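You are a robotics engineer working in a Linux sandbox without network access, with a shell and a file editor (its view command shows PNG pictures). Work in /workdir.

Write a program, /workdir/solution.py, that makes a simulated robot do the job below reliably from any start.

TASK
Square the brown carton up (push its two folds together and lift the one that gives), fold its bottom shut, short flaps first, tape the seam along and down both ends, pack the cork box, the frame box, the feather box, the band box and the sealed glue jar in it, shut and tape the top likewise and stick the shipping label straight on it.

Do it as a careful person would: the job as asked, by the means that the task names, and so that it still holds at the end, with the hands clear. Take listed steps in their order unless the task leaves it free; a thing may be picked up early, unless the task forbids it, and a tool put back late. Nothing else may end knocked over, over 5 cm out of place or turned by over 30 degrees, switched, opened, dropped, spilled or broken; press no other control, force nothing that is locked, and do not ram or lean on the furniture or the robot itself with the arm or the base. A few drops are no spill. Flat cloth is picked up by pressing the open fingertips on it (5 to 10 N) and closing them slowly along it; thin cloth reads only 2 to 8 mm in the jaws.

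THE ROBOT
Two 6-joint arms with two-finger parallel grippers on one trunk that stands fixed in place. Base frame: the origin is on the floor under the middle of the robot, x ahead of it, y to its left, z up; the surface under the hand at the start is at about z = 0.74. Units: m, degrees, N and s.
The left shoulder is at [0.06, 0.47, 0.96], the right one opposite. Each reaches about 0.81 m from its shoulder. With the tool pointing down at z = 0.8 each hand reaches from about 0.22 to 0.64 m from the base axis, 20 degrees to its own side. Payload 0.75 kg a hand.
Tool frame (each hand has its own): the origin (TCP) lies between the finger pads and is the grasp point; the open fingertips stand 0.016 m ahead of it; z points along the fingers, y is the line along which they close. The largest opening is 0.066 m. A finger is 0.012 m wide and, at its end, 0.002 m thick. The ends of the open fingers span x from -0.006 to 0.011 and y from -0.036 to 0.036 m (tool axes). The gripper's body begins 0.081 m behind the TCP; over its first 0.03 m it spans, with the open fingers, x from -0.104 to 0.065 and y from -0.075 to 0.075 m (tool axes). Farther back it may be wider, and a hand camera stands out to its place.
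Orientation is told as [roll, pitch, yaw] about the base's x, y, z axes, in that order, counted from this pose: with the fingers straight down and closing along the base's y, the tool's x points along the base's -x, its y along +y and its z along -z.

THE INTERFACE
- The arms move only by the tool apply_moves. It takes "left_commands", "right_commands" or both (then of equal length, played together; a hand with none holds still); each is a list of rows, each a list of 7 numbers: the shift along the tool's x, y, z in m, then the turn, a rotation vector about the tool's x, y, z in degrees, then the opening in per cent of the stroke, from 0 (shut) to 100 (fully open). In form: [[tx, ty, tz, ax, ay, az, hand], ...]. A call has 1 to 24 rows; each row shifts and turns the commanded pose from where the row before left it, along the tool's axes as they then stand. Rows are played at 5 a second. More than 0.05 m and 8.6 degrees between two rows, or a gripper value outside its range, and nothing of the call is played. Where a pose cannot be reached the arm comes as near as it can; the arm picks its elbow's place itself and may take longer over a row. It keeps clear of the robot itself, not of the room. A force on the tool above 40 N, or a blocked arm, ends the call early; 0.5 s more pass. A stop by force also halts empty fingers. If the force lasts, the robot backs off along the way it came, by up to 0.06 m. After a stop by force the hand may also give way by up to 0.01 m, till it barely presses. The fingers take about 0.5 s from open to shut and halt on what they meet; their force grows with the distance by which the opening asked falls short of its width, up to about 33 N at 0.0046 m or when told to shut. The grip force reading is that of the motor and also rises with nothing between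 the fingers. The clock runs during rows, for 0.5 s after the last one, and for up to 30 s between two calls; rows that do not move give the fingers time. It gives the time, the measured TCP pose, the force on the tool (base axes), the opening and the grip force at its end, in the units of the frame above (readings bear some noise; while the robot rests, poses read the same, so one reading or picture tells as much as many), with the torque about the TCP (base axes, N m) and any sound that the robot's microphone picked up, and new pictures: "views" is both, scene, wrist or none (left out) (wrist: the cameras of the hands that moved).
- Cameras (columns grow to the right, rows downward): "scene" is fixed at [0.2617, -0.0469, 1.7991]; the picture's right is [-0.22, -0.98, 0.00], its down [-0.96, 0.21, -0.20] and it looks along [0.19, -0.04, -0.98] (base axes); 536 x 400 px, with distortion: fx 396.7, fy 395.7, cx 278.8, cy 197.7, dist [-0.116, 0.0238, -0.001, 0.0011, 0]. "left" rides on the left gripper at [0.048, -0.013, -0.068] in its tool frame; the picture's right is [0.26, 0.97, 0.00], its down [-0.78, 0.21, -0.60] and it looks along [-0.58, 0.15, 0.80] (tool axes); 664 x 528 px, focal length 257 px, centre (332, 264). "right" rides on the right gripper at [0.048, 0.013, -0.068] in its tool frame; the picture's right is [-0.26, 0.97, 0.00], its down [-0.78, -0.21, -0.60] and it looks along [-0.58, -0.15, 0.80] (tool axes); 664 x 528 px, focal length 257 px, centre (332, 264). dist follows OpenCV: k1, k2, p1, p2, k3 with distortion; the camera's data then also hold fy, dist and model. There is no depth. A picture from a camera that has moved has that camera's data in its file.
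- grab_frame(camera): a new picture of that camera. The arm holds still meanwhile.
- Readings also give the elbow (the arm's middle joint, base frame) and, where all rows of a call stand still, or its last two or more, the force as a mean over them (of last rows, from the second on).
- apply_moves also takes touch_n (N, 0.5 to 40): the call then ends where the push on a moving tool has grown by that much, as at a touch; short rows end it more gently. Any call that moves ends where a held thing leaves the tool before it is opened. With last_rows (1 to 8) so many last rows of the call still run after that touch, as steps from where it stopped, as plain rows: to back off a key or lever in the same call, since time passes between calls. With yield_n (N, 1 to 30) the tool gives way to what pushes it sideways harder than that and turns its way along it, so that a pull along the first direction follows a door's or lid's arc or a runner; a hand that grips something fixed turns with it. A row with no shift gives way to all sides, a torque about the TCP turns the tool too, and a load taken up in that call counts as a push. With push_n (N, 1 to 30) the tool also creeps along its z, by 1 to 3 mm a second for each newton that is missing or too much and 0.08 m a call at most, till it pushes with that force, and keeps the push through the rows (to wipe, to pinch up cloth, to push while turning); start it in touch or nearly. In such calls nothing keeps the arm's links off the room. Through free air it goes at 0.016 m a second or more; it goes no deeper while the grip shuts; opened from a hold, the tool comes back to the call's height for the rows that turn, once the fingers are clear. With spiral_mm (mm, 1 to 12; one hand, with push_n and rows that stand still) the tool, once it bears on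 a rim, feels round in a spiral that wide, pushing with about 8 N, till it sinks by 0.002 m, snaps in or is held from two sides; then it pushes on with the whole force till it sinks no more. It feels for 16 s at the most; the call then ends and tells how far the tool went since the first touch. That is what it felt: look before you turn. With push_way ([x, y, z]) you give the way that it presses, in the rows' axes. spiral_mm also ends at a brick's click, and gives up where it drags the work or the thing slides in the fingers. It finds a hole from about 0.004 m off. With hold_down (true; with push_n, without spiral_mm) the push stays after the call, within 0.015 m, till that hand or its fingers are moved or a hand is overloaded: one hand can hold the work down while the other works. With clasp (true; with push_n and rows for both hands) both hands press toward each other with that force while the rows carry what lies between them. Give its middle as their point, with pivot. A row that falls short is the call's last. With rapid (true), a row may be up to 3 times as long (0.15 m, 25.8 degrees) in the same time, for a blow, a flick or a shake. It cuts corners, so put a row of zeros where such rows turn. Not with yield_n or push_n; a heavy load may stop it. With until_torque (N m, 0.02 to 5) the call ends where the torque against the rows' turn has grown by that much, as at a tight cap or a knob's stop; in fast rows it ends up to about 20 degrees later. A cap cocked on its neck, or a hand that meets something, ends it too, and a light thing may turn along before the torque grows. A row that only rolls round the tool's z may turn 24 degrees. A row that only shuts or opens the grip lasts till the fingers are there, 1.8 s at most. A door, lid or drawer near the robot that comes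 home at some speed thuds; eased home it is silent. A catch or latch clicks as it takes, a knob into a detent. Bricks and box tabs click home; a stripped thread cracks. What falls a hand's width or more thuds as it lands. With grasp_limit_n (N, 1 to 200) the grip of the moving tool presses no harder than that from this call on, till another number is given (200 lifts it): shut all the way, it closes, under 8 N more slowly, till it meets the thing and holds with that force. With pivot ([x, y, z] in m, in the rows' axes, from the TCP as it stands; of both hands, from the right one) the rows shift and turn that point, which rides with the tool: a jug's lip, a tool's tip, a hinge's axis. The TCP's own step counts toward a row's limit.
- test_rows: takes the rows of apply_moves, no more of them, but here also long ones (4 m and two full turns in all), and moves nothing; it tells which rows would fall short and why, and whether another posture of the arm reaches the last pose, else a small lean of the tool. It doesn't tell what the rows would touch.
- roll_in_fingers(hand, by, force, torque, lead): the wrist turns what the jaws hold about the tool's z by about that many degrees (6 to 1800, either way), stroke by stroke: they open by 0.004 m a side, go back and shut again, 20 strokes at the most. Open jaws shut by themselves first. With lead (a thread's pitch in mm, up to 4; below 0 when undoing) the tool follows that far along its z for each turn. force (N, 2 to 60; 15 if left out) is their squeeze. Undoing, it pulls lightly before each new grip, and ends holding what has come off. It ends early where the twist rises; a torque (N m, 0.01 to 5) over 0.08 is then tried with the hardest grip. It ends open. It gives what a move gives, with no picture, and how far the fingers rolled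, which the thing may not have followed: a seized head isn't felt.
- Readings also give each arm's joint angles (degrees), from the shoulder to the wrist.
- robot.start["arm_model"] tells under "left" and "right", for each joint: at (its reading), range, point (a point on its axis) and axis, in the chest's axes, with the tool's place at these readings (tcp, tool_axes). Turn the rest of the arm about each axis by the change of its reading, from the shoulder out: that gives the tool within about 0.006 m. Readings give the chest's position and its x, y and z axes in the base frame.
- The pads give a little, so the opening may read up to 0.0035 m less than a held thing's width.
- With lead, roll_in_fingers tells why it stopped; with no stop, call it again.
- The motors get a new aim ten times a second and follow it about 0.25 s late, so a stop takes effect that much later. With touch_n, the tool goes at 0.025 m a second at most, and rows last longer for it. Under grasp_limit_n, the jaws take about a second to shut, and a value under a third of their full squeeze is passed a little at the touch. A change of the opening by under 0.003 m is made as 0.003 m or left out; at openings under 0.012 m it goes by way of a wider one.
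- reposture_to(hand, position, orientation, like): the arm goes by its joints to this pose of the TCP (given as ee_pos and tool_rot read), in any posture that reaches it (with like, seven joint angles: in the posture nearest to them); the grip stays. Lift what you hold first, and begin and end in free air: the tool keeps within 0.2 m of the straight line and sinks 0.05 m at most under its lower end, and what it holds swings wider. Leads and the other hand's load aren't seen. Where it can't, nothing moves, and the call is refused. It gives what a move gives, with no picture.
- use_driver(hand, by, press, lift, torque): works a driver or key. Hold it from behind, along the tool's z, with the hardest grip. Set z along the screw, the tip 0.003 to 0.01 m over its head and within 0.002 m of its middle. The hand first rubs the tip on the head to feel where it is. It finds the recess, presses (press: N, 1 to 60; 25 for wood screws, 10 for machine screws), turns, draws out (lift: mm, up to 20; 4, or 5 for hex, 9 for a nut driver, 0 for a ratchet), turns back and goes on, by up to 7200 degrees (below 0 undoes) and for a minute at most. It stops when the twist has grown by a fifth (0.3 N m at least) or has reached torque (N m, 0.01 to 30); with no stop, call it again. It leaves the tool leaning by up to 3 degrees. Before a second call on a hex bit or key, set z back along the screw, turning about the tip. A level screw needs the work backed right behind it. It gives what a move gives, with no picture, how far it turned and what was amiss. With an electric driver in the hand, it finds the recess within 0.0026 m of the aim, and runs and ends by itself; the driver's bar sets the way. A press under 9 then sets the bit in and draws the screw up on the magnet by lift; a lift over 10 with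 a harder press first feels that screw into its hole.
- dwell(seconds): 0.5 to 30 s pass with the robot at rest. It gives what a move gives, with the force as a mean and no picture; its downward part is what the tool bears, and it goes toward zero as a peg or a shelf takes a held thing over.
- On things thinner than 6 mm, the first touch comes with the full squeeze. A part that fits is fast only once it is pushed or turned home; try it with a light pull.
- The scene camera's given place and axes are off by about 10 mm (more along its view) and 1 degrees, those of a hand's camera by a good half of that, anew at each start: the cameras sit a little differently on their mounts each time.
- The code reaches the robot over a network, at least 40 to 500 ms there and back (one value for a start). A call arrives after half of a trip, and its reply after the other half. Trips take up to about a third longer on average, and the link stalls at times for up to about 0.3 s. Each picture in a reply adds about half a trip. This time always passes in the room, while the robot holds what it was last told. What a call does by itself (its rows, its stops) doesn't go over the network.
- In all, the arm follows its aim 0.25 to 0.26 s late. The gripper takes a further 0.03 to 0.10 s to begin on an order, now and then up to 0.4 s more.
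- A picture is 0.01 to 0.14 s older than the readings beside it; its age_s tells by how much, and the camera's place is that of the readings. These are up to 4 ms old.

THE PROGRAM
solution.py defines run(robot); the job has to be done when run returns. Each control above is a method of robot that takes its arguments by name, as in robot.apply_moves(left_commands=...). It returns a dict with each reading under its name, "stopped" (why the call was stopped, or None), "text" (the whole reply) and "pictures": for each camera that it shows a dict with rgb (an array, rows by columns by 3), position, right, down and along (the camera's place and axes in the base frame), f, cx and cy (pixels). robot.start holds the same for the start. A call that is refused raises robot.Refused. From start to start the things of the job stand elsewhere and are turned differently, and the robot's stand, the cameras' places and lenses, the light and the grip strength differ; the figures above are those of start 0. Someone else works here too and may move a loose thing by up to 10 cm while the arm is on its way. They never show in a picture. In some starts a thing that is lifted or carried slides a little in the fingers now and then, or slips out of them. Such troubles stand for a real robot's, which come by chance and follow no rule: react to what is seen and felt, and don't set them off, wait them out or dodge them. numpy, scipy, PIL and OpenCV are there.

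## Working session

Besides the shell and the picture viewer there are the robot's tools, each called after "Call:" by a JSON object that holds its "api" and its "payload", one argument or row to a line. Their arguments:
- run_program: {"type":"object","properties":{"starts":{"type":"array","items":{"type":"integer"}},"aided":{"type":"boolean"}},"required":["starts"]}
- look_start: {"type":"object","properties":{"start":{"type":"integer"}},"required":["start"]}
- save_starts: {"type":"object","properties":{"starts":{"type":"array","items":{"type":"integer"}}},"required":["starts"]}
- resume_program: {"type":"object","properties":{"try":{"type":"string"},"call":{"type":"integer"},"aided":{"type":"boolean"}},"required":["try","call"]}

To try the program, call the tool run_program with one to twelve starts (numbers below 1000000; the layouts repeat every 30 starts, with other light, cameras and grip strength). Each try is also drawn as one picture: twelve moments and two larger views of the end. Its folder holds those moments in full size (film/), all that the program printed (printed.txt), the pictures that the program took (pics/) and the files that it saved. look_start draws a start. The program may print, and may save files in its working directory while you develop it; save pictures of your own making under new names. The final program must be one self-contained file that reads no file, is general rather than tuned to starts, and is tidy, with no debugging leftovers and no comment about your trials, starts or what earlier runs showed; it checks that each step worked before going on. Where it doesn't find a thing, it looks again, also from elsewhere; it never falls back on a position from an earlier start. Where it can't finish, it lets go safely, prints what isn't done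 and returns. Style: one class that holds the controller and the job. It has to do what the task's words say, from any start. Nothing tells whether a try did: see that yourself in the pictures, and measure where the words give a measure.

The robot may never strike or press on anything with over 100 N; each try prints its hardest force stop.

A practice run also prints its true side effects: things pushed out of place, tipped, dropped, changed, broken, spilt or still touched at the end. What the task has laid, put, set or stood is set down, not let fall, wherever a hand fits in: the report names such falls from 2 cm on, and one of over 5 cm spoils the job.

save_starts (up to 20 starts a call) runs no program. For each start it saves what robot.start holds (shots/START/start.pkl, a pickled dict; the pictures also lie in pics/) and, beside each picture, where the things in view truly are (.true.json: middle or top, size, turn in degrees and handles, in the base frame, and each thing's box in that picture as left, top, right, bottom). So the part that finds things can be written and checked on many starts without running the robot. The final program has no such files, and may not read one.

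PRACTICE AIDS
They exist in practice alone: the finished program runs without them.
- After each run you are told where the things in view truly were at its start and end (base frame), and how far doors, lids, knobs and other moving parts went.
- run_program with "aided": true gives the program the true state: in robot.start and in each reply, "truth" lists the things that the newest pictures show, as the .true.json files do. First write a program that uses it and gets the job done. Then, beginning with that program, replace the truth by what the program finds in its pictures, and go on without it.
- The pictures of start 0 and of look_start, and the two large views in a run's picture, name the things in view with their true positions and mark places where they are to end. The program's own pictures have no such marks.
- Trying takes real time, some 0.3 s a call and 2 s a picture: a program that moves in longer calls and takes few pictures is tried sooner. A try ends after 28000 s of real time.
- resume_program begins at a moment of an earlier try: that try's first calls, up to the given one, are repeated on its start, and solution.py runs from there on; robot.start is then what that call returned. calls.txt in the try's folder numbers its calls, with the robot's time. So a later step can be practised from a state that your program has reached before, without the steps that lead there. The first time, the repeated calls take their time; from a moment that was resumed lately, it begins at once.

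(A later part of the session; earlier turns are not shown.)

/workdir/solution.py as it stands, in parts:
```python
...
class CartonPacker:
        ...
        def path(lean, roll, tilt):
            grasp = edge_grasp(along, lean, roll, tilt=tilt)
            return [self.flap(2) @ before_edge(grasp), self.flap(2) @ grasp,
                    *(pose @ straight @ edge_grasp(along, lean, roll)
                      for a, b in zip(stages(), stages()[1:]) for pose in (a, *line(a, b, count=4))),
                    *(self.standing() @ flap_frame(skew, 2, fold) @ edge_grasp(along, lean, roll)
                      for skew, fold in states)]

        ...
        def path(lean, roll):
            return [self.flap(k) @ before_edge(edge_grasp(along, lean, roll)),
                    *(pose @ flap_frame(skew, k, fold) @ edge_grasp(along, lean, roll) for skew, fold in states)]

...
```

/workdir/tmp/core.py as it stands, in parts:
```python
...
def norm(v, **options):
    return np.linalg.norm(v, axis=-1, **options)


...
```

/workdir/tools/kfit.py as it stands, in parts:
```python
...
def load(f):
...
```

Call:
{"api": "run_program", "payload": {
  "starts": [360,361,362,363,364,365,366,367,368,369],
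  "aided": false
}}

```text
start 360: the program ran to its end; ended at 2067 s after 854 calls; force stops 0; side effects: none; picture: runs/131_start360/film.png
truly, at the start (base frame, m): brown carton middle [0.39, -0.174, 0.742], turned -68.0 degrees; cork box middle [0.325, 0.031, 0.753], turned 174.0 degrees; brown carton inside top [0.348, -0.191, 0.818], turned -68.0 degrees; frame box middle [0.448, 0.032, 0.76], turned 171.0 degrees; feather box middle [0.336, 0.216, 0.755], turned 150.0 degrees; band box middle [0.481, 0.24, 0.754], turned 179.0 degrees; sealed glue jar middle [0.467, 0.149, 0.759], turned -27.0 degrees; shipping label middle [0.568, 0.125, 0.815], turned -110.0 degrees; brown carton left bottom flap middle [0.3, -0.178, 0.748], turned to 0.0 degrees (shut 90.0, open 0.0); brown carton left wall middle [0.378, -0.146, 0.748], turned to 2.0 degrees (shut 90.0, open 0.0); brown carton front bottom flap middle [0.307, -0.208, 0.742], turned to 0.0 degrees (shut 90.0, open 0.0); brown carton left top flap middle [0.457, -0.115, 0.748], turned to 0.0 degrees (shut 90.0, open 0.0); brown carton front top flap middle [0.472, -0.141, 0.742], turned to 0.0 degrees (shut 90.0, open 0.0); brown carton back bottom flap middle [0.363, -0.347, 0.751], turned to 0.0 degrees (shut 90.0, open 0.0); brown carton back wall middle [0.446, -0.313, 0.751], turned to 178.0 degrees (shut 90.0, open 0.0); brown carton back top flap middle [0.528, -0.28, 0.751], turned to 0.0 degrees (shut 90.0, open 0.0)
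truly, at the end (base frame, m): brown carton middle [0.442, -0.07, 0.792], turned -39.0 degrees; shipping label middle [0.416, -0.109, 0.845], turned -130.0 degrees; glued skirt middle [0.355, -0.758, 0.781], turned 90.0 degrees; glued skirt middle [0.445, -0.758, 0.781], turned 90.0 degrees; red tape gun middle [0.478, -0.523, 0.769], turned 13.0 degrees; glued skirt middle [0.4, -0.842, 0.781], turned 90.0 degrees; glued skirt middle [0.535, -0.758, 0.781], turned 90.0 degrees; glued skirt middle [0.49, -0.842, 0.781], turned 90.0 degrees; blank cork middle [0.335, -0.934, 0.757], turned -90.0 degrees
truly, parts that move: brown carton left bottom flap turns from 90 (shut) to 0 (open) degrees: 0 at the start, 0 to 155.1 on the way, 89.7 at the end; brown carton left wall turns from 90 (shut) to 0 (open) degrees: 2 at the start, 2 to 135 on the way, 87.7 at the end; brown carton front bottom flap turns from 90 (shut) to 0 (open) degrees: 0 at the start, -28 to 90.4 on the way, 90 at the end; brown carton left top flap turns from 90 (shut) to 0 (open) degrees: 0 at the start, 0 to 147.1 on the way, 90.1 at the end; brown carton front top flap turns from 90 (shut) to 0 (open) degrees: 0 at the start, -53.5 to 90.4 on the way, 90.3 at the end; brown carton back bottom flap turns from 90 (shut) to 0 (open) degrees: 0 at the start, -25.7 to 90.4 on the way, 90 at the end; brown carton back wall turns from 90 (shut) to 0 (open) degrees: 178 at the start, 45 to 178 on the way, 92.3 at the end; brown carton back top flap turns from 90 (shut) to 0 (open) degrees: 0 at the start, -56.2 to 90.3 on the way, 90.2 at the end
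The carton is packed, taped and labelled.

start 361: the program ran to its end; ended at 2220 s after 905 calls; force stops 0; side effects: none; picture: runs/131_start361/film.png
truly, at the start (base frame, m): brown carton middle [0.366, -0.122, 0.742], turned -66.0 degrees; cork box middle [0.325, 0.057, 0.753], turned 11.0 degrees; brown carton inside top [0.326, -0.14, 0.819], turned -66.0 degrees; frame box middle [0.497, -0.009, 0.76], turned -84.0 degrees; feather box middle [0.336, 0.171, 0.755], turned -24.0 degrees; band box middle [0.547, 0.166, 0.754], turned 45.0 degrees; sealed glue jar middle [0.578, 0.26, 0.759], turned 69.0 degrees; shipping label middle [0.594, -0.06, 0.815], turned -71.0 degrees; brown carton back wall middle [0.427, -0.259, 0.751], turned to 178.0 degrees (shut 90.0, open 0.0); brown carton left wall middle [0.354, -0.094, 0.748], turned to 2.0 degrees (shut 90.0, open 0.0); brown carton back bottom flap middle [0.346, -0.295, 0.751], turned to 0.0 degrees (shut 90.0, open 0.0); brown carton front bottom flap middle [0.285, -0.158, 0.742], turned to -0.0 degrees (shut 90.0, open 0.0); brown carton left bottom flap middle [0.277, -0.129, 0.748], turned to 0.0 degrees (shut 90.0, open 0.0); brown carton right wall middle [0.44, -0.286, 0.744], turned to 2.0 degrees (shut 90.0, open 0.0); brown carton back top flap middle [0.509, -0.223, 0.751], turned to 0.0 degrees (shut 90.0, open 0.0); brown carton front top flap middle [0.448, -0.086, 0.742], turned to -0.0 degrees (shut 90.0, open 0.0)
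truly, at the end (base frame, m): brown carton middle [0.416, -0.094, 0.792], turned -39.0 degrees; shipping label middle [0.39, -0.133, 0.845], turned -129.0 degrees; glued skirt middle [0.355, -0.758, 0.781], turned 90.0 degrees; blank cork middle [0.335, -0.934, 0.757], turned -90.0 degrees
truly, parts that move: brown carton back wall turns from 90 (shut) to 0 (open) degrees: 178 at the start, 45 to 178 on the way, 92.2 at the end; brown carton left wall turns from 90 (shut) to 0 (open) degrees: 2 at the start, 2 to 135 on the way, 87.8 at the end; brown carton back bottom flap turns from 90 (shut) to 0 (open) degrees: 0 at the start, -26.5 to 90.3 on the way, 90 at the end; brown carton front bottom flap turns from 90 (shut) to 0 (open) degrees: -0 at the start, -27.8 to 90.4 on the way, 90.1 at the end; brown carton left bottom flap turns from 90 (shut) to 0 (open) degrees: 0 at the start, 0 to 150.6 on the way, 89.7 at the end; brown carton right wall turns from 90 (shut) to 0 (open) degrees: 2 at the start, 2 to 100.7 on the way, 87.8 at the end; brown carton back top flap turns from 90 (shut) to 0 (open) degrees: 0 at the start, -55.9 to 90.3 on the way, 90.2 at the end; brown carton front top flap turns from 90 (shut) to 0 (open) degrees: -0 at the start, -53.5 to 90.4 on the way, 90.4 at the end
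The carton is packed, taped and labelled.

start 362: the program ran to its end; ended at 2124 s after 923 calls; force stops 0; side effects: none; picture: runs/131_start362/film.png
truly, at the start (base frame, m): cork box middle [0.315, -0.019, 0.753], turned 105.0 degrees; brown carton inside top [0.382, -0.233, 0.819], turned -80.0 degrees; frame box middle [0.448, 0.025, 0.76], turned -137.0 degrees; feather box middle [0.309, 0.167, 0.755], turned 13.0 degrees; band box middle [0.439, 0.147, 0.754], turned 162.0 degrees; sealed glue jar middle [0.653, 0.133, 0.759], turned 17.0 degrees; shipping label middle [0.591, -0.012, 0.815], turned -72.0 degrees; brown carton left bottom flap middle [0.337, -0.211, 0.748], turned to 0.0 degrees (shut 90.0, open 0.0); brown carton left wall middle [0.42, -0.196, 0.748], turned to 2.0 degrees (shut 90.0, open 0.0); brown carton front bottom flap middle [0.339, -0.241, 0.742], turned to -0.0 degrees (shut 90.0, open 0.0); brown carton left top flap middle [0.504, -0.18, 0.748], turned to 0.0 degrees (shut 90.0, open 0.0); brown carton front top flap middle [0.513, -0.209, 0.742], turned to -0.0 degrees (shut 90.0, open 0.0); brown carton back bottom flap middle [0.366, -0.389, 0.751], turned to 0.0 degrees (shut 90.0, open 0.0); brown carton back wall middle [0.453, -0.373, 0.751], turned to 178.0 degrees (shut 90.0, open 0.0); brown carton back top flap middle [0.541, -0.356, 0.751], turned to 0.0 degrees (shut 90.0, open 0.0); label feeder middle [0.616, -0.004, 0.777], turned -72.0 degrees
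truly, at the end (base frame, m): brown carton middle [0.429, -0.068, 0.792], turned -39.0 degrees; shipping label middle [0.403, -0.108, 0.845], turned -130.0 degrees; glued skirt middle [0.355, -0.808, 0.781], turned 90.0 degrees; glued skirt middle [0.445, -0.808, 0.781], turned 90.0 degrees; red tape gun middle [0.544, -0.554, 0.769], turned 6.0 degrees; glued skirt middle [0.4, -0.892, 0.781], turned 90.0 degrees; glued skirt middle [0.535, -0.808, 0.781], turned 90.0 degrees; glued skirt middle [0.49, -0.892, 0.781], turned 90.0 degrees
truly, parts that move: brown carton left bottom flap turns from 90 (shut) to 0 (open) degrees: 0 at the start, 0 to 154.6 on the way, 89.7 at the end; brown carton left wall turns from 90 (shut) to 0 (open) degrees: 2 at the start, 2 to 135 on the way, 88.1 at the end; brown carton front bottom flap turns from 90 (shut) to 0 (open) degrees: -0 at the start, -28.4 to 90.6 on the way, 90 at the end; brown carton left top flap turns from 90 (shut) to 0 (open) degrees: 0 at the start, 0 to 153.6 on the way, 91.2 at the end; brown carton front top flap turns from 90 (shut) to 0 (open) degrees: -0 at the start, -53.2 to 90.4 on the way, 90.4 at the end; brown carton back bottom flap turns from 90 (shut) to 0 (open) degrees: 0 at the start, -25.9 to 90.5 on the way, 90 at the end; brown carton back wall turns from 90 (shut) to 0 (open) degrees: 178 at the start, 45 to 178 on the way, 91.9 at the end; brown carton back top flap turns from 90 (shut) to 0 (open) degrees: 0 at the start, -57.2 to 90.3 on the way, 90.2 at the end
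Mishap: the long flaps do not stay spread.
The carton is packed, taped and labelled.

start 363: the program ran to its end; ended at 1957 s after 844 calls; force stops 0; side effects: none; picture: runs/131_start363/film.png
truly, at the start (base frame, m): cork box middle [0.4, 0.059, 0.753], turned -168.0 degrees; brown carton inside top [0.419, -0.211, 0.818], turned -75.0 degrees; frame box middle [0.593, 0.196, 0.76], turned -116.0 degrees; feather box middle [0.351, 0.213, 0.755], turned -25.0 degrees; band box middle [0.468, 0.176, 0.754], turned 70.0 degrees; sealed glue jar middle [0.51, 0.015, 0.759], turned -130.0 degrees; shipping label middle [0.595, 0.045, 0.815], turned -85.0 degrees; brown carton left bottom flap middle [0.372, -0.192, 0.748], turned to 0.0 degrees (shut 90.0, open 0.0); brown carton front bottom flap middle [0.377, -0.222, 0.742], turned to 0.0 degrees (shut 90.0, open 0.0); brown carton left wall middle [0.454, -0.17, 0.748], turned to 2.0 degrees (shut 90.0, open 0.0); brown carton left top flap middle [0.536, -0.147, 0.748], turned to 0.0 degrees (shut 90.0, open 0.0); brown carton back bottom flap middle [0.417, -0.367, 0.751], turned to 0.0 degrees (shut 90.0, open 0.0); brown carton front top flap middle [0.548, -0.175, 0.742], turned to 0.0 degrees (shut 90.0, open 0.0); brown carton back wall middle [0.502, -0.343, 0.751], turned to 178.0 degrees (shut 90.0, open 0.0); brown carton back top flap middle [0.588, -0.32, 0.751], turned to 0.0 degrees (shut 90.0, open 0.0)
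truly, at the end (base frame, m): brown carton middle [0.439, -0.07, 0.792], turned -40.0 degrees; shipping label middle [0.414, -0.108, 0.845], turned -130.0 degrees; glued skirt middle [0.355, -0.758, 0.781], turned 90.0 degrees; glued skirt middle [0.445, -0.758, 0.781], turned 90.0 degrees; red tape gun middle [0.492, -0.57, 0.769], turned 0.0 degrees; glued skirt middle [0.4, -0.842, 0.781], turned 90.0 degrees; glued skirt middle [0.535, -0.758, 0.781], turned 90.0 degrees; glued skirt middle [0.49, -0.842, 0.781], turned 90.0 degrees; blank cork middle [0.335, -0.934, 0.757], turned -90.0 degrees
truly, parts that move: brown carton left bottom flap turns from 90 (shut) to 0 (open) degrees: 0 at the start, 0 to 156.8 on the way, 89.7 at the end; brown carton front bottom flap turns from 90 (shut) to 0 (open) degrees: 0 at the start, -27.1 to 90.4 on the way, 90.1 at the end; brown carton left wall turns from 90 (shut) to 0 (open) degrees: 2 at the start, 2 to 135 on the way, 87.8 at the end; brown carton left top flap turns from 90 (shut) to 0 (open) degrees: 0 at the start, 0 to 149 on the way, 90.1 at the end; brown carton back bottom flap turns from 90 (shut) to 0 (open) degrees: 0 at the start, -27.1 to 90.5 on the way, 90 at the end; brown carton front top flap turns from 90 (shut) to 0 (open) degrees: 0 at the start, -52.2 to 90.4 on the way, 90.4 at the end; brown carton back wall turns from 90 (shut) to 0 (open) degrees: 178 at the start, 45 to 178 on the way, 92.2 at the end; brown carton back top flap turns from 90 (shut) to 0 (open) degrees: 0 at the start, -55.3 to 90.4 on the way, 90.2 at the end
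Mishap: a move ended early (stopped in row 14 (right hand): the held thing left the tool; the commanded pose is now the measured one).
The carton is packed, taped and labelled.

start 364: the program ran to its end; ended at 1934 s after 804 calls; force stops 0; side effects: none; picture: runs/131_start364/film.png
truly, at the start (base frame, m): brown carton middle [0.507, -0.167, 0.742], turned -82.0 degrees; cork box middle [0.429, 0.009, 0.753], turned -23.0 degrees; brown carton inside top [0.463, -0.173, 0.819], turned -82.0 degrees; frame box middle [0.488, 0.123, 0.76], turned 100.0 degrees; feather box middle [0.372, 0.248, 0.755], turned -13.0 degrees; band box middle [0.343, 0.168, 0.754], turned 171.0 degrees; sealed glue jar middle [0.486, 0.215, 0.759], turned -90.0 degrees; shipping label middle [0.656, 0.084, 0.815], turned -69.0 degrees; brown carton left bottom flap middle [0.419, -0.149, 0.748], turned to 0.0 degrees (shut 90.0, open 0.0); brown carton front bottom flap middle [0.419, -0.179, 0.742], turned to -0.0 degrees (shut 90.0, open 0.0); brown carton left wall middle [0.503, -0.137, 0.748], turned to 2.0 degrees (shut 90.0, open 0.0); brown carton back bottom flap middle [0.439, -0.328, 0.751], turned to 0.0 degrees (shut 90.0, open 0.0); brown carton left top flap middle [0.587, -0.126, 0.748], turned to 0.0 degrees (shut 90.0, open 0.0); brown carton back wall middle [0.527, -0.316, 0.751], turned to 178.0 degrees (shut 90.0, open 0.0); brown carton front top flap middle [0.595, -0.155, 0.742], turned to -0.0 degrees (shut 90.0, open 0.0); label feeder middle [0.68, 0.094, 0.777], turned -69.0 degrees
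truly, at the end (base frame, m): brown carton middle [0.433, -0.065, 0.792], turned -38.0 degrees; shipping label middle [0.405, -0.102, 0.845], turned -128.0 degrees; glued skirt middle [0.405, -0.758, 0.781], turned 90.0 degrees; glued skirt middle [0.495, -0.758, 0.781], turned 90.0 degrees; glued skirt middle [0.45, -0.842, 0.781], turned 90.0 degrees; glued skirt middle [0.585, -0.758, 0.781], turned 90.0 degrees; glued skirt middle [0.54, -0.842, 0.781], turned 90.0 degrees; red tape gun middle [0.597, -0.511, 0.769], turned -24.0 degrees
truly, parts that move: brown carton left bottom flap turns from 90 (shut) to 0 (open) degrees: 0 at the start, 0 to 153.7 on the way, 89.8 at the end; brown carton front bottom flap turns from 90 (shut) to 0 (open) degrees: -0 at the start, -27.9 to 90.6 on the way, 90.2 at the end; brown carton left wall turns from 90 (shut) to 0 (open) degrees: 2 at the start, 2 to 135 on the way, 90.6 at the end; brown carton back bottom flap turns from 90 (shut) to 0 (open) degrees: 0 at the start, -25.9 to 90.7 on the way, 90 at the end; brown carton left top flap turns from 90 (shut) to 0 (open) degrees: 0 at the start, 0 to 151.6 on the way, 90.9 at the end; brown carton back wall turns from 90 (shut) to 0 (open) degrees: 178 at the start, 45 to 178 on the way, 89.4 at the end; brown carton front top flap turns from 90 (shut) to 0 (open) degrees: -0 at the start, -54.7 to 90.4 on the way, 90.4 at the end; brown carton back top flap turns from 90 (shut) to 0 (open) degrees: 0 at the start, -57.3 to 90.4 on the way, 90.3 at the end
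Mishap: a move ended early (stopped in row 6 (right hand): the held thing left the tool; the commanded pose is now the measured one).
The carton is packed, taped and labelled.

start 365: the program ran to its end; ended at 1819 s after 801 calls; force stops 0; side effects: none; picture: runs/131_start365/film.png
truly, at the start (base frame, m): brown carton middle [0.445, -0.16, 0.742], turned -56.0 degrees; cork box middle [0.38, 0.075, 0.753], turned -28.0 degrees; brown carton inside top [0.408, -0.184, 0.819], turned -56.0 degrees; frame box middle [0.529, 0.122, 0.76], turned -176.0 degrees; feather box middle [0.35, 0.284, 0.755], turned -42.0 degrees; band box middle [0.549, 0.318, 0.754], turned -173.0 degrees; sealed glue jar middle [0.449, 0.304, 0.759], turned -24.0 degrees; shipping label middle [0.649, 0.205, 0.815], turned -103.0 degrees; brown carton left bottom flap middle [0.358, -0.182, 0.748], turned to 0.0 degrees (shut 90.0, open 0.0); brown carton front bottom flap middle [0.371, -0.209, 0.742], turned to -0.0 degrees (shut 90.0, open 0.0); brown carton left wall middle [0.428, -0.135, 0.748], turned to 2.0 degrees (shut 90.0, open 0.0); brown carton left top flap middle [0.499, -0.087, 0.748], turned to 0.0 degrees (shut 90.0, open 0.0); brown carton front top flap middle [0.519, -0.11, 0.742], turned to -0.0 degrees (shut 90.0, open 0.0); brown carton back bottom flap middle [0.455, -0.333, 0.751], turned to 0.0 degrees (shut 90.0, open 0.0); brown carton back wall middle [0.529, -0.284, 0.751], turned to 178.0 degrees (shut 90.0, open 0.0); brown carton back top flap middle [0.603, -0.234, 0.751], turned to 0.0 degrees (shut 90.0, open 0.0)
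truly, at the end (base frame, m): brown carton middle [0.438, -0.07, 0.792], turned -41.0 degrees; shipping label middle [0.407, -0.106, 0.845], turned -132.0 degrees; glued skirt middle [0.405, -0.708, 0.781], turned 90.0 degrees; glued skirt middle [0.495, -0.708, 0.781], turned 90.0 degrees; glued skirt middle [0.45, -0.792, 0.781], turned 90.0 degrees; red tape gun middle [0.495, -0.525, 0.769], turned 9.0 degrees; glued skirt middle [0.585, -0.708, 0.781], turned 90.0 degrees; glued skirt middle [0.54, -0.792, 0.781], turned 90.0 degrees; blank cork middle [0.385, -0.884, 0.757], turned -90.0 degrees
truly, parts that move: brown carton left bottom flap turns from 90 (shut) to 0 (open) degrees: 0 at the start, 0 to 154.1 on the way, 89.8 at the end; brown carton front bottom flap turns from 90 (shut) to 0 (open) degrees: -0 at the start, -27.6 to 90.7 on the way, 90.3 at the end; brown carton left wall turns from 90 (shut) to 0 (open) degrees: 2 at the start, 2 to 135 on the way, 90.1 at the end; brown carton left top flap turns from 90 (shut) to 0 (open) degrees: 0 at the start, 0 to 152.8 on the way, 91 at the end; brown carton front top flap turns from 90 (shut) to 0 (open) degrees: -0 at the start, -53.5 to 90.5 on the way, 90.4 at the end; brown carton back bottom flap turns from 90 (shut) to 0 (open) degrees: 0 at the start, -22.7 to 90.6 on the way, 90.1 at the end; brown carton back wall turns from 90 (shut) to 0 (open) degrees: 178 at the start, 45 to 178 on the way, 89.9 at the end; brown carton back top flap turns from 90 (shut) to 0 (open) degrees: 0 at the start, -54.8 to 90.4 on the way, 90.3 at the end
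The carton is packed, taped and labelled.

start 366: the program ran to its end; ended at 1957 s after 844 calls; force stops 0; side effects: none; picture: runs/131_start366/film.png
truly, at the start (base frame, m): brown carton middle [0.368, -0.256, 0.742], turned -77.0 degrees; cork box middle [0.33, 0.038, 0.753], turned -29.0 degrees; brown carton inside top [0.325, -0.265, 0.818], turned -77.0 degrees; frame box middle [0.451, -0.062, 0.76], turned 87.0 degrees; feather box middle [0.331, 0.146, 0.755], turned 101.0 degrees; band box middle [0.599, -0.087, 0.754], turned -171.0 degrees; sealed glue jar middle [0.35, -0.09, 0.759], turned -115.0 degrees; shipping label middle [0.473, 0.094, 0.815], turned -67.0 degrees; label feeder middle [0.497, 0.104, 0.777], turned -67.0 degrees; brown carton back wall middle [0.401, -0.402, 0.751], turned to 178.0 degrees (shut 90.0, open 0.0); brown carton back bottom flap middle [0.314, -0.421, 0.751], turned to 0.0 degrees (shut 90.0, open 0.0); brown carton front bottom flap middle [0.281, -0.275, 0.742], turned to 0.0 degrees (shut 90.0, open 0.0); brown carton left bottom flap middle [0.279, -0.245, 0.748], turned to 0.0 degrees (shut 90.0, open 0.0); brown carton left wall middle [0.362, -0.226, 0.748], turned to 2.0 degrees (shut 90.0, open 0.0); brown carton back top flap middle [0.487, -0.383, 0.751], turned to 0.0 degrees (shut 90.0, open 0.0); brown carton left top flap middle [0.444, -0.208, 0.748], turned to 0.0 degrees (shut 90.0, open 0.0)
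truly, at the end (base frame, m): brown carton middle [0.435, -0.067, 0.792], turned -38.0 degrees; shipping label middle [0.407, -0.106, 0.845], turned -128.0 degrees; red tape gun middle [0.47, -0.648, 0.769], turned -9.0 degrees; glued skirt middle [0.355, -0.858, 0.781], turned 90.0 degrees; glued skirt middle [0.535, -0.858, 0.781], turned 90.0 degrees; glued skirt middle [0.4, -0.942, 0.781], turned 90.0 degrees
truly, parts that move: brown carton back wall turns from 90 (shut) to 0 (open) degrees: 178 at the start, 45 to 178 on the way, 92.2 at the end; brown carton back bottom flap turns from 90 (shut) to 0 (open) degrees: 0 at the start, -25.9 to 90.4 on the way, 90 at the end; brown carton front bottom flap turns from 90 (shut) to 0 (open) degrees: 0 at the start, -26.9 to 90.4 on the way, 90.1 at the end; brown carton left bottom flap turns from 90 (shut) to 0 (open) degrees: 0 at the start, 0 to 149.4 on the way, 89.7 at the end; brown carton left wall turns from 90 (shut) to 0 (open) degrees: 2 at the start, 2 to 135 on the way, 87.8 at the end; brown carton back top flap turns from 90 (shut) to 0 (open) degrees: 0 at the start, -57.2 to 90.4 on the way, 90.2 at the end; brown carton left top flap turns from 90 (shut) to 0 (open) degrees: 0 at the start, 0 to 150.5 on the way, 90.1 at the end; brown carton front top flap turns from 90 (shut) to 0 (open) degrees: 0 at the start, -53.2 to 90.4 on the way, 90.3 at the end
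The carton is packed, taped and labelled.

start 367: the program ran to its end; ended at 1893 s after 788 calls; force stops 0; side effects: none; picture: runs/131_start367/film.png
truly, at the start (base frame, m): brown carton middle [0.49, -0.071, 0.742], turned -74.0 degrees; cork box middle [0.389, 0.16, 0.753], turned 11.0 degrees; brown carton inside top [0.447, -0.083, 0.818], turned -74.0 degrees; frame box middle [0.503, 0.174, 0.76], turned -95.0 degrees; feather box middle [0.387, 0.259, 0.755], turned -92.0 degrees; band box middle [0.463, 0.343, 0.754], turned -97.0 degrees; sealed glue jar middle [0.594, 0.348, 0.759], turned 126.0 degrees; shipping label middle [0.657, 0.172, 0.815], turned -98.0 degrees; label feeder middle [0.683, 0.169, 0.777], turned -98.0 degrees; brown carton left bottom flap middle [0.4, -0.065, 0.748], turned to 0.0 degrees (shut 90.0, open 0.0); brown carton front bottom flap middle [0.404, -0.095, 0.742], turned to 0.0 degrees (shut 90.0, open 0.0); brown carton left wall middle [0.482, -0.042, 0.748], turned to 2.0 degrees (shut 90.0, open 0.0); brown carton back bottom flap middle [0.445, -0.239, 0.751], turned to 0.0 degrees (shut 90.0, open 0.0); brown carton left top flap middle [0.564, -0.019, 0.748], turned to 0.0 degrees (shut 90.0, open 0.0); brown carton back wall middle [0.53, -0.215, 0.751], turned to 178.0 degrees (shut 90.0, open 0.0); brown carton front top flap middle [0.575, -0.047, 0.742], turned to 0.0 degrees (shut 90.0, open 0.0)
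truly, at the end (base frame, m): brown carton middle [0.439, -0.072, 0.792], turned -39.0 degrees; shipping label middle [0.411, -0.108, 0.845], turned -129.0 degrees; glued skirt middle [0.405, -0.658, 0.781], turned 90.0 degrees; glued skirt middle [0.495, -0.658, 0.781], turned 90.0 degrees; glued skirt middle [0.45, -0.742, 0.781], turned 90.0 degrees; glued skirt middle [0.54, -0.742, 0.781], turned 90.0 degrees; blank cork middle [0.385, -0.834, 0.757], turned -90.0 degrees; glued skirt middle [0.585, -0.658, 0.781], turned 90.0 degrees; blank cork middle [0.385, -0.882, 0.757], turned -90.0 degrees; red tape gun middle [0.5, -0.396, 0.769], turned 23.0 degrees
truly, parts that move: brown carton left bottom flap turns from 90 (shut) to 0 (open) degrees: 0 at the start, -0.7 to 154.8 on the way, 89.7 at the end; brown carton front bottom flap turns from 90 (shut) to 0 (open) degrees: 0 at the start, -26.5 to 90.6 on the way, 90.2 at the end; brown carton left wall turns from 90 (shut) to 0 (open) degrees: 2 at the start, 2 to 135 on the way, 89.7 at the end; brown carton back bottom flap turns from 90 (shut) to 0 (open) degrees: 0 at the start, -23.8 to 90.5 on the way, 90 at the end; brown carton left top flap turns from 90 (shut) to 0 (open) degrees: 0 at the start, 0 to 157.4 on the way, 94.9 at the end; brown carton back wall turns from 90 (shut) to 0 (open) degrees: 178 at the start, 45 to 178 on the way, 90.3 at the end; brown carton front top flap turns from 90 (shut) to 0 (open) degrees: 0 at the start, -52.7 to 90.7 on the way, 90.6 at the end; brown carton back top flap turns from 90 (shut) to 0 (open) degrees: 0 at the start, -56.5 to 90.6 on the way, 90.5 at the end
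The carton is packed, taped and labelled.

start 368: the program ran to its end; ended at 1871 s after 818 calls; force stops 0; side effects: none; picture: runs/131_start368/film.png
truly, at the start (base frame, m): brown carton middle [0.417, -0.24, 0.742], turned -67.0 degrees; cork box middle [0.369, -0.015, 0.753], turned 101.0 degrees; brown carton inside top [0.376, -0.257, 0.819], turned -67.0 degrees; frame box middle [0.411, 0.13, 0.76], turned 70.0 degrees; feather box middle [0.309, 0.122, 0.755], turned -169.0 degrees; band box middle [0.617, 0.251, 0.754], turned 72.0 degrees; sealed glue jar middle [0.459, 0.252, 0.759], turned 4.0 degrees; shipping label middle [0.527, 0.105, 0.815], turned -124.0 degrees; brown carton left bottom flap middle [0.327, -0.244, 0.748], turned to 0.0 degrees (shut 90.0, open 0.0); brown carton left wall middle [0.406, -0.212, 0.748], turned to 2.0 degrees (shut 90.0, open 0.0); brown carton front bottom flap middle [0.335, -0.274, 0.742], turned to -0.0 degrees (shut 90.0, open 0.0); brown carton left top flap middle [0.484, -0.179, 0.748], turned to 0.0 degrees (shut 90.0, open 0.0); brown carton front top flap middle [0.499, -0.206, 0.742], turned to -0.0 degrees (shut 90.0, open 0.0); label feeder middle [0.549, 0.091, 0.777], turned -124.0 degrees; brown carton back bottom flap middle [0.393, -0.412, 0.751], turned to 0.0 degrees (shut 90.0, open 0.0); brown carton back wall middle [0.475, -0.378, 0.751], turned to 178.0 degrees (shut 90.0, open 0.0)
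truly, at the end (base frame, m): brown carton middle [0.429, -0.07, 0.792], turned -42.0 degrees; shipping label middle [0.402, -0.107, 0.845], turned -132.0 degrees; glued skirt middle [0.355, -0.758, 0.781], turned 90.0 degrees; glued skirt middle [0.445, -0.758, 0.781], turned 90.0 degrees; red tape gun middle [0.5, -0.586, 0.769], turned 0.0 degrees; glued skirt middle [0.4, -0.842, 0.781], turned 90.0 degrees; glued skirt middle [0.535, -0.758, 0.781], turned 90.0 degrees; blank cork middle [0.335, -0.934, 0.757], turned -90.0 degrees
truly, parts that move: brown carton left bottom flap turns from 90 (shut) to 0 (open) degrees: 0 at the start, 0 to 154.4 on the way, 89.7 at the end; brown carton left wall turns from 90 (shut) to 0 (open) degrees: 2 at the start, 2 to 135 on the way, 88.2 at the end; brown carton front bottom flap turns from 90 (shut) to 0 (open) degrees: -0 at the start, -26.8 to 90.4 on the way, 90 at the end; brown carton left top flap turns from 90 (shut) to 0 (open) degrees: 0 at the start, 0 to 152.8 on the way, 90.8 at the end; brown carton front top flap turns from 90 (shut) to 0 (open) degrees: -0 at the start, -52.4 to 90.4 on the way, 90.4 at the end; brown carton back bottom flap turns from 90 (shut) to 0 (open) degrees: 0 at the start, -24.8 to 90.4 on the way, 90 at the end; brown carton back wall turns from 90 (shut) to 0 (open) degrees: 178 at the start, 45 to 178 on the way, 91.8 at the end; brown carton back top flap turns from 90 (shut) to 0 (open) degrees: 0 at the start, -51.9 to 90.4 on the way, 90.2 at the end
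The carton is packed, taped and labelled.

start 369: the program ran to its end; ended at 1891 s after 826 calls; force stops 0; side effects: none; picture: runs/131_start369/film.png
truly, at the start (base frame, m): cork box middle [0.332, 0.066, 0.753], turned -11.0 degrees; brown carton inside top [0.476, -0.15, 0.818], turned -83.0 degrees; frame box middle [0.541, 0.135, 0.76], turned 88.0 degrees; feather box middle [0.339, 0.176, 0.755], turned -6.0 degrees; band box middle [0.551, 0.235, 0.754], turned 115.0 degrees; sealed glue jar middle [0.428, 0.019, 0.759], turned 1.0 degrees; shipping label middle [0.63, 0.068, 0.815], turned -98.0 degrees; brown carton front bottom flap middle [0.432, -0.155, 0.742], turned to 0.0 degrees (shut 90.0, open 0.0); brown carton left bottom flap middle [0.433, -0.125, 0.748], turned to 0.0 degrees (shut 90.0, open 0.0); brown carton back bottom flap middle [0.45, -0.304, 0.751], turned to 0.0 degrees (shut 90.0, open 0.0); brown carton left wall middle [0.517, -0.114, 0.748], turned to 2.0 degrees (shut 90.0, open 0.0); brown carton back wall middle [0.539, -0.293, 0.751], turned to 178.0 degrees (shut 90.0, open 0.0); brown carton left top flap middle [0.601, -0.104, 0.748], turned to 0.0 degrees (shut 90.0, open 0.0); brown carton front top flap middle [0.609, -0.134, 0.742], turned to 0.0 degrees (shut 90.0, open 0.0); brown carton back top flap middle [0.627, -0.282, 0.751], turned to 0.0 degrees (shut 90.0, open 0.0); red tape gun middle [0.462, -0.484, 0.769], turned 12.0 degrees
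truly, at the end (base frame, m): brown carton middle [0.444, -0.075, 0.792], turned -40.0 degrees; shipping label middle [0.416, -0.111, 0.845], turned -130.0 degrees; glued skirt middle [0.355, -0.758, 0.781], turned 90.0 degrees; glued skirt middle [0.4, -0.842, 0.781], turned 90.0 degrees; glued skirt middle [0.445, -0.758, 0.781], turned 90.0 degrees; blank cork middle [0.335, -0.934, 0.757], turned -90.0 degrees; glued skirt middle [0.49, -0.842, 0.781], turned 90.0 degrees; glued skirt middle [0.535, -0.758, 0.781], turned 90.0 degrees; blank cork middle [0.335, -0.982, 0.757], turned -90.0 degrees
truly, parts that move: brown carton front bottom flap turns from 90 (shut) to 0 (open) degrees: 0 at the start, -27.9 to 90.4 on the way, 90.2 at the end; brown carton left bottom flap turns from 90 (shut) to 0 (open) degrees: 0 at the start, 0 to 154.3 on the way, 89.7 at the end; brown carton back bottom flap turns from 90 (shut) to 0 (open) degrees: 0 at the start, -26.6 to 90.4 on the way, 90 at the end; brown carton left wall turns from 90 (shut) to 0 (open) degrees: 2 at the start, 2 to 135 on the way, 88.1 at the end; brown carton back wall turns from 90 (shut) to 0 (open) degrees: 178 at the start, 45 to 178 on the way, 91.9 at the end; brown carton left top flap turns from 90 (shut) to 0 (open) degrees: 0 at the start, 0 to 159.8 on the way, 90.1 at the end; brown carton front top flap turns from 90 (shut) to 0 (open) degrees: 0 at the start, -54.2 to 90.4 on the way, 90.3 at the end; brown carton back top flap turns from 90 (shut) to 0 (open) degrees: 0 at the start, -56.8 to 90.4 on the way, 90.2 at the end
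The carton is packed, taped and labelled.
```

```bash
cd /workdir; md5sum solution.py old/final_131.py; cat tools/up.py; ls runs/131_start363 runs/131_start363/film; ls runs/131_start363/pics | wc -l; ls runs/131_start363/pics | tail -6; for s in 363 364; do grep -n -i "held thing\|thud" runs/131_start$s/calls.txt | cut -c1-200 | head; done; sed -n 400,403p runs/131_start363/calls.txt | cut -c1-250
```

```text
faced26a6d4968ca8f6abce9ec0a1c0b  solution.py
faced26a6d4968ca8f6abce9ec0a1c0b  old/final_131.py
"""up.py run call[slr]... : pictures of a clean run"""
import sys,re,glob,os,cv2,numpy as np
S=int(os.environ.get('S',300)); ims=[]
for a in sys.argv[1:]:
    if ':' in a: run,a=a.split(':')
    n,c=re.match(r'(-?\d+)(\w*)',a).groups()
    for cam in ('scene','left','right'):
        if cam[0] in (c or 'slr'):
            fs=sorted(glob.glob(f'/workdir/runs/{run}/pics/*_{cam}.png'),key=lambda f:int(os.path.basename(f).split('_')[0]))
            fs=[fs[int(n)]] if int(n)<0 else [f for f in fs if int(os.path.basename(f).split('_')[0])==int(n)]
            for f in fs:
                im=cv2.imread(f)
                if cam=='scene' and not os.environ.get('WIDE'): im=im[100:320,170:445]
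                im=cv2.resize(im,(S*5//4,S),interpolation=cv2.INTER_AREA if len(im)>S else cv2.INTER_CUBIC)
                cv2.putText(im,run.split('start')[1]+':'+os.path.basename(f)[:-4],(3,14),0,.45,(0,255,255),1); ims.append(im)
C=min(len(ims),int(os.environ.get('C',1500//(S*5//4)))); ims+=[0*ims[0]]*(-len(ims)%C)
cv2.imwrite('/workdir/tmp/a.png',np.vstack([np.hstack(ims[i:i+C]) for i in range(0,len(ims),C)]))
runs/131_start363:
calls.txt
film
film.png
pics
printed.txt
solution.py

runs/131_start363/film:
00_0s.png
01_516s.png
02_1096s.png
03_1234s.png
04_1321s.png
05_1467s.png
06_1511s.png
07_1593s.png
08_1665s.png
09_1789s.png
10_1862s.png
11_1957s.png
562
828_scene.json
828_scene.png
874_right.json
874_right.png
876_scene.json
876_scene.png
400 991.8 s apply_moves
401 993.3 s apply_moves
402 995.1 s apply_moves
403 995.9 s apply_moves
```

View /workdir/runs/131_start363/film.png

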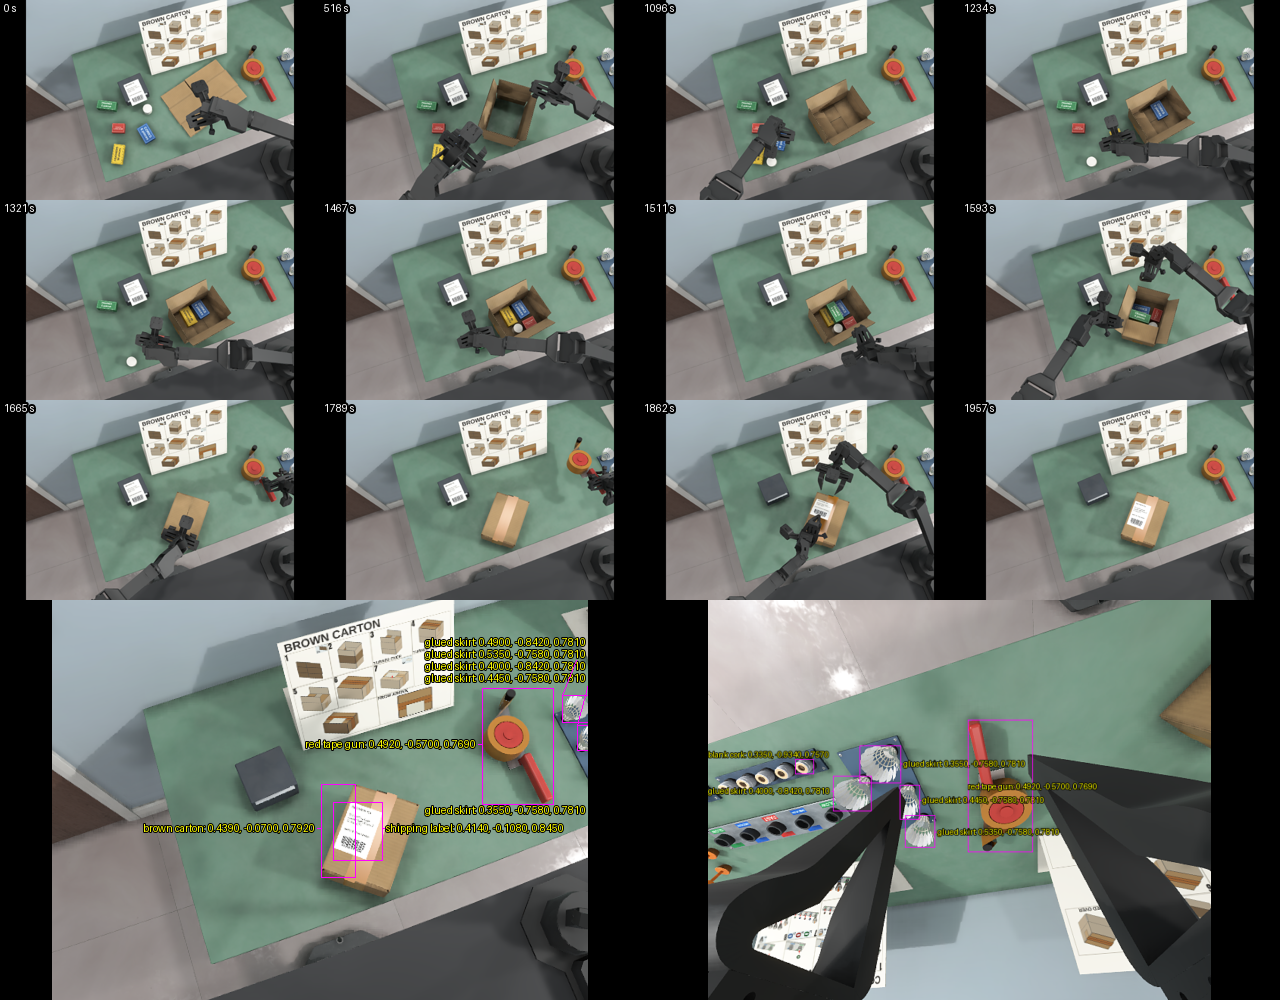

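```bash
cd /workdir && grep -n "def view_ends" -A16 solution.py; cat runs/131_start363/pics/874_right.json | tr -d ' \n' | cut -c1-500; echo; python3 - <<'E'
import glob,os,json,collections,numpy as np
d=collections.defaultdict(dict)
for f in glob.glob('runs/131_start363/pics/*.json'):
    n,c=os.path.basename(f)[:-5].split('_'); d[int(n)][c[0]]=json.load(open(f))
print(' '.join(f"{n}{''.join(sorted(v))}" for n,v in sorted(d.items())))
E
```

```text
1857:    def view_ends(self):
1858-        """Views of the standing carton from above and from both its ends."""
1859-        for hand, side in SIDE.items():
1860-            self.aim_camera(hand, apply(self.place[CARTON], (side * END, 0, 0.03)), WORK_YAW - 90 - 90 * side, 40)
1861-        return self.look('scene', *HANDS)
1862-
1863-    def see_long_flaps(self):
1864-        """Finds how the long flaps stand; one that leans in shows less of its outline, so it has to fit better."""
1865-        views = self.view_ends()
1866-        self.find(CARTON, views, STANDING)
1867-        for k in (1, 3, 1):
1868-            fits = []
1869-            for fold in (self.bends[k], -30, 0, 25, 50):
1870-                self.bends[k] = fold
1871-                fits.append(self.fit(CARTON, views, self.place[CARTON], STANDING))
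1872-            _, self.place[CARTON], self.bends = max(fits, key=lambda found: found[0] - 0.0009 * found[2][k])
1873-
{"position":[0.3489,-0.1873,1.1085],"right":[-0.6134,0.7779,0.1359],"down":[0.5844,0.3314,0.7407],"along":[0.5311,0.5338,-0.658],"f":257.3,"cx":332.0,"cy":264.0,"age_s":0.087}

0lrs 6s 9l 11l 14l 17l 19l 22l 24l 27l 29l 32l 35l 37l 40l 46r 48r 51r 53r 56r 58r 61r 63r 66r 69r 71r 74r 76r 81r 83s 86s 89ls 92l 100ls 106ls 109s 112ls 115l 123ls 129ls 131s 133rs 143rs 146s 148rs 158rs 161s 165lrs 173lrs 180ls 192rs 196rs 209lrs 211ls 225lrs 230rs 231rs 234rs 240ls 252lrs 258ls 263rs 275lrs 280lrs 294lrs 296rs 299r 313s 315lrs 317l 320l 323r 326r 329r 332s 339rs 342r 349ls 350lrs 360ls 391rs 397rs 402lrs 406s 413lrs 422lrs 425lrs 435lrs 442rs 454ls 467rs 468s 472ls 475l 482ls 488ls 489s 494rs 497r 504rs 507r 512rs 514s 518ls 521l 527ls 533ls 534s 539rs 542r 549rs 552r 557rs 559s 562ls 565l 571ls 577ls 578s 583rs 586r 594rs 597r 602rs 604s 607rs 610r 617rs 620r 625rs 627s 631ls 634l 641ls 647ls 648s 653rs 656r 662rs 665r 670rs 672rs 675rs 683rs 686rs 692ls 704lrs 709ls 714rs 725lrs 730lrs 744lrs 746rs 749r 757ls 758lrs 768ls 798rs 804rs 809lrs 810s 816ls 826rs 828rs 874r 876s
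```

```bash
cd /workdir && cat > tools/verify.py <<'E'
"""verify.py run starts... : bottom tape (3 views), packed goods, top tape (2 ends), the end"""
import sys,glob,os,json,collections,cv2,numpy as np
rows=[]
for s in sys.argv[2:]:
    D=f'runs/{sys.argv[1]}_start{s}/pics/'; d=collections.defaultdict(dict)
    for f in glob.glob(D+'*.json'):
        n,c=os.path.basename(f)[:-5].split('_'); d[int(n)][c]=(json.load(open(f)),f[:-4]+'png')
    N=sorted(d); T=[n for n in N if len(d[n])==3][1:]; top=T[-1]
    k=np.argmax(np.diff(T)); like=lambda n: all(np.dot(d[n][c][0]['along'],d[top][c][0]['along'])>.85 and np.linalg.norm(np.subtract(d[n][c][0]['position'],d[top][c][0]['position']))<.16 for c in('left','right'))
    bot=[n for n in T if like(n)][0]
    P=[n for n in N if n<T[k+1]]; packed=[b for a,b in zip(P,P[1:]) if b-a==2 and set(d[a])==set(d[b])=={'right','scene'}][-1]
    def pic(n,c,at,r):
        j,f=d[n][c]; v=np.subtract(at,j['position']); z=v@j['along']; u=np.array([j['cx']+j['f']*(v@j['right'])/z,j['cy']+j['f']*(v@j['down'])/z]); k=107/(j['f']*r/z)
        im=cv2.warpAffine(cv2.imread(f),np.array([[k,0,107-k*u[0]],[0,k,107-k*u[1]]]),(214,214),flags=cv2.INTER_CUBIC)
        if c!='scene': im=im[::-1,::-1].copy()
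        cv2.putText(im,f'{s}:{n}{c[0]}',(2,12),0,.42,(0,255,255),1); return im
    C=(.39,-.125,.82)
    rows.append(np.hstack([pic(bot,c,C,.15) for c in('scene','left','right')]+[pic(packed,'scene',C,.16)]+[pic(top,c,C,.15) for c in('left','right')]+[pic([n for n in N if 'scene' in d[n]][-1],'scene',C,.15)]))
cv2.imwrite(os.environ.get('OUT','tmp/a.png'),np.vstack(rows))
E
python3 tools/verify.py 131 360 361 362 363 364; OUT=tmp/b.png python3 tools/verify.py 131 365 366 367 368 369
```

```text
(no output)
```

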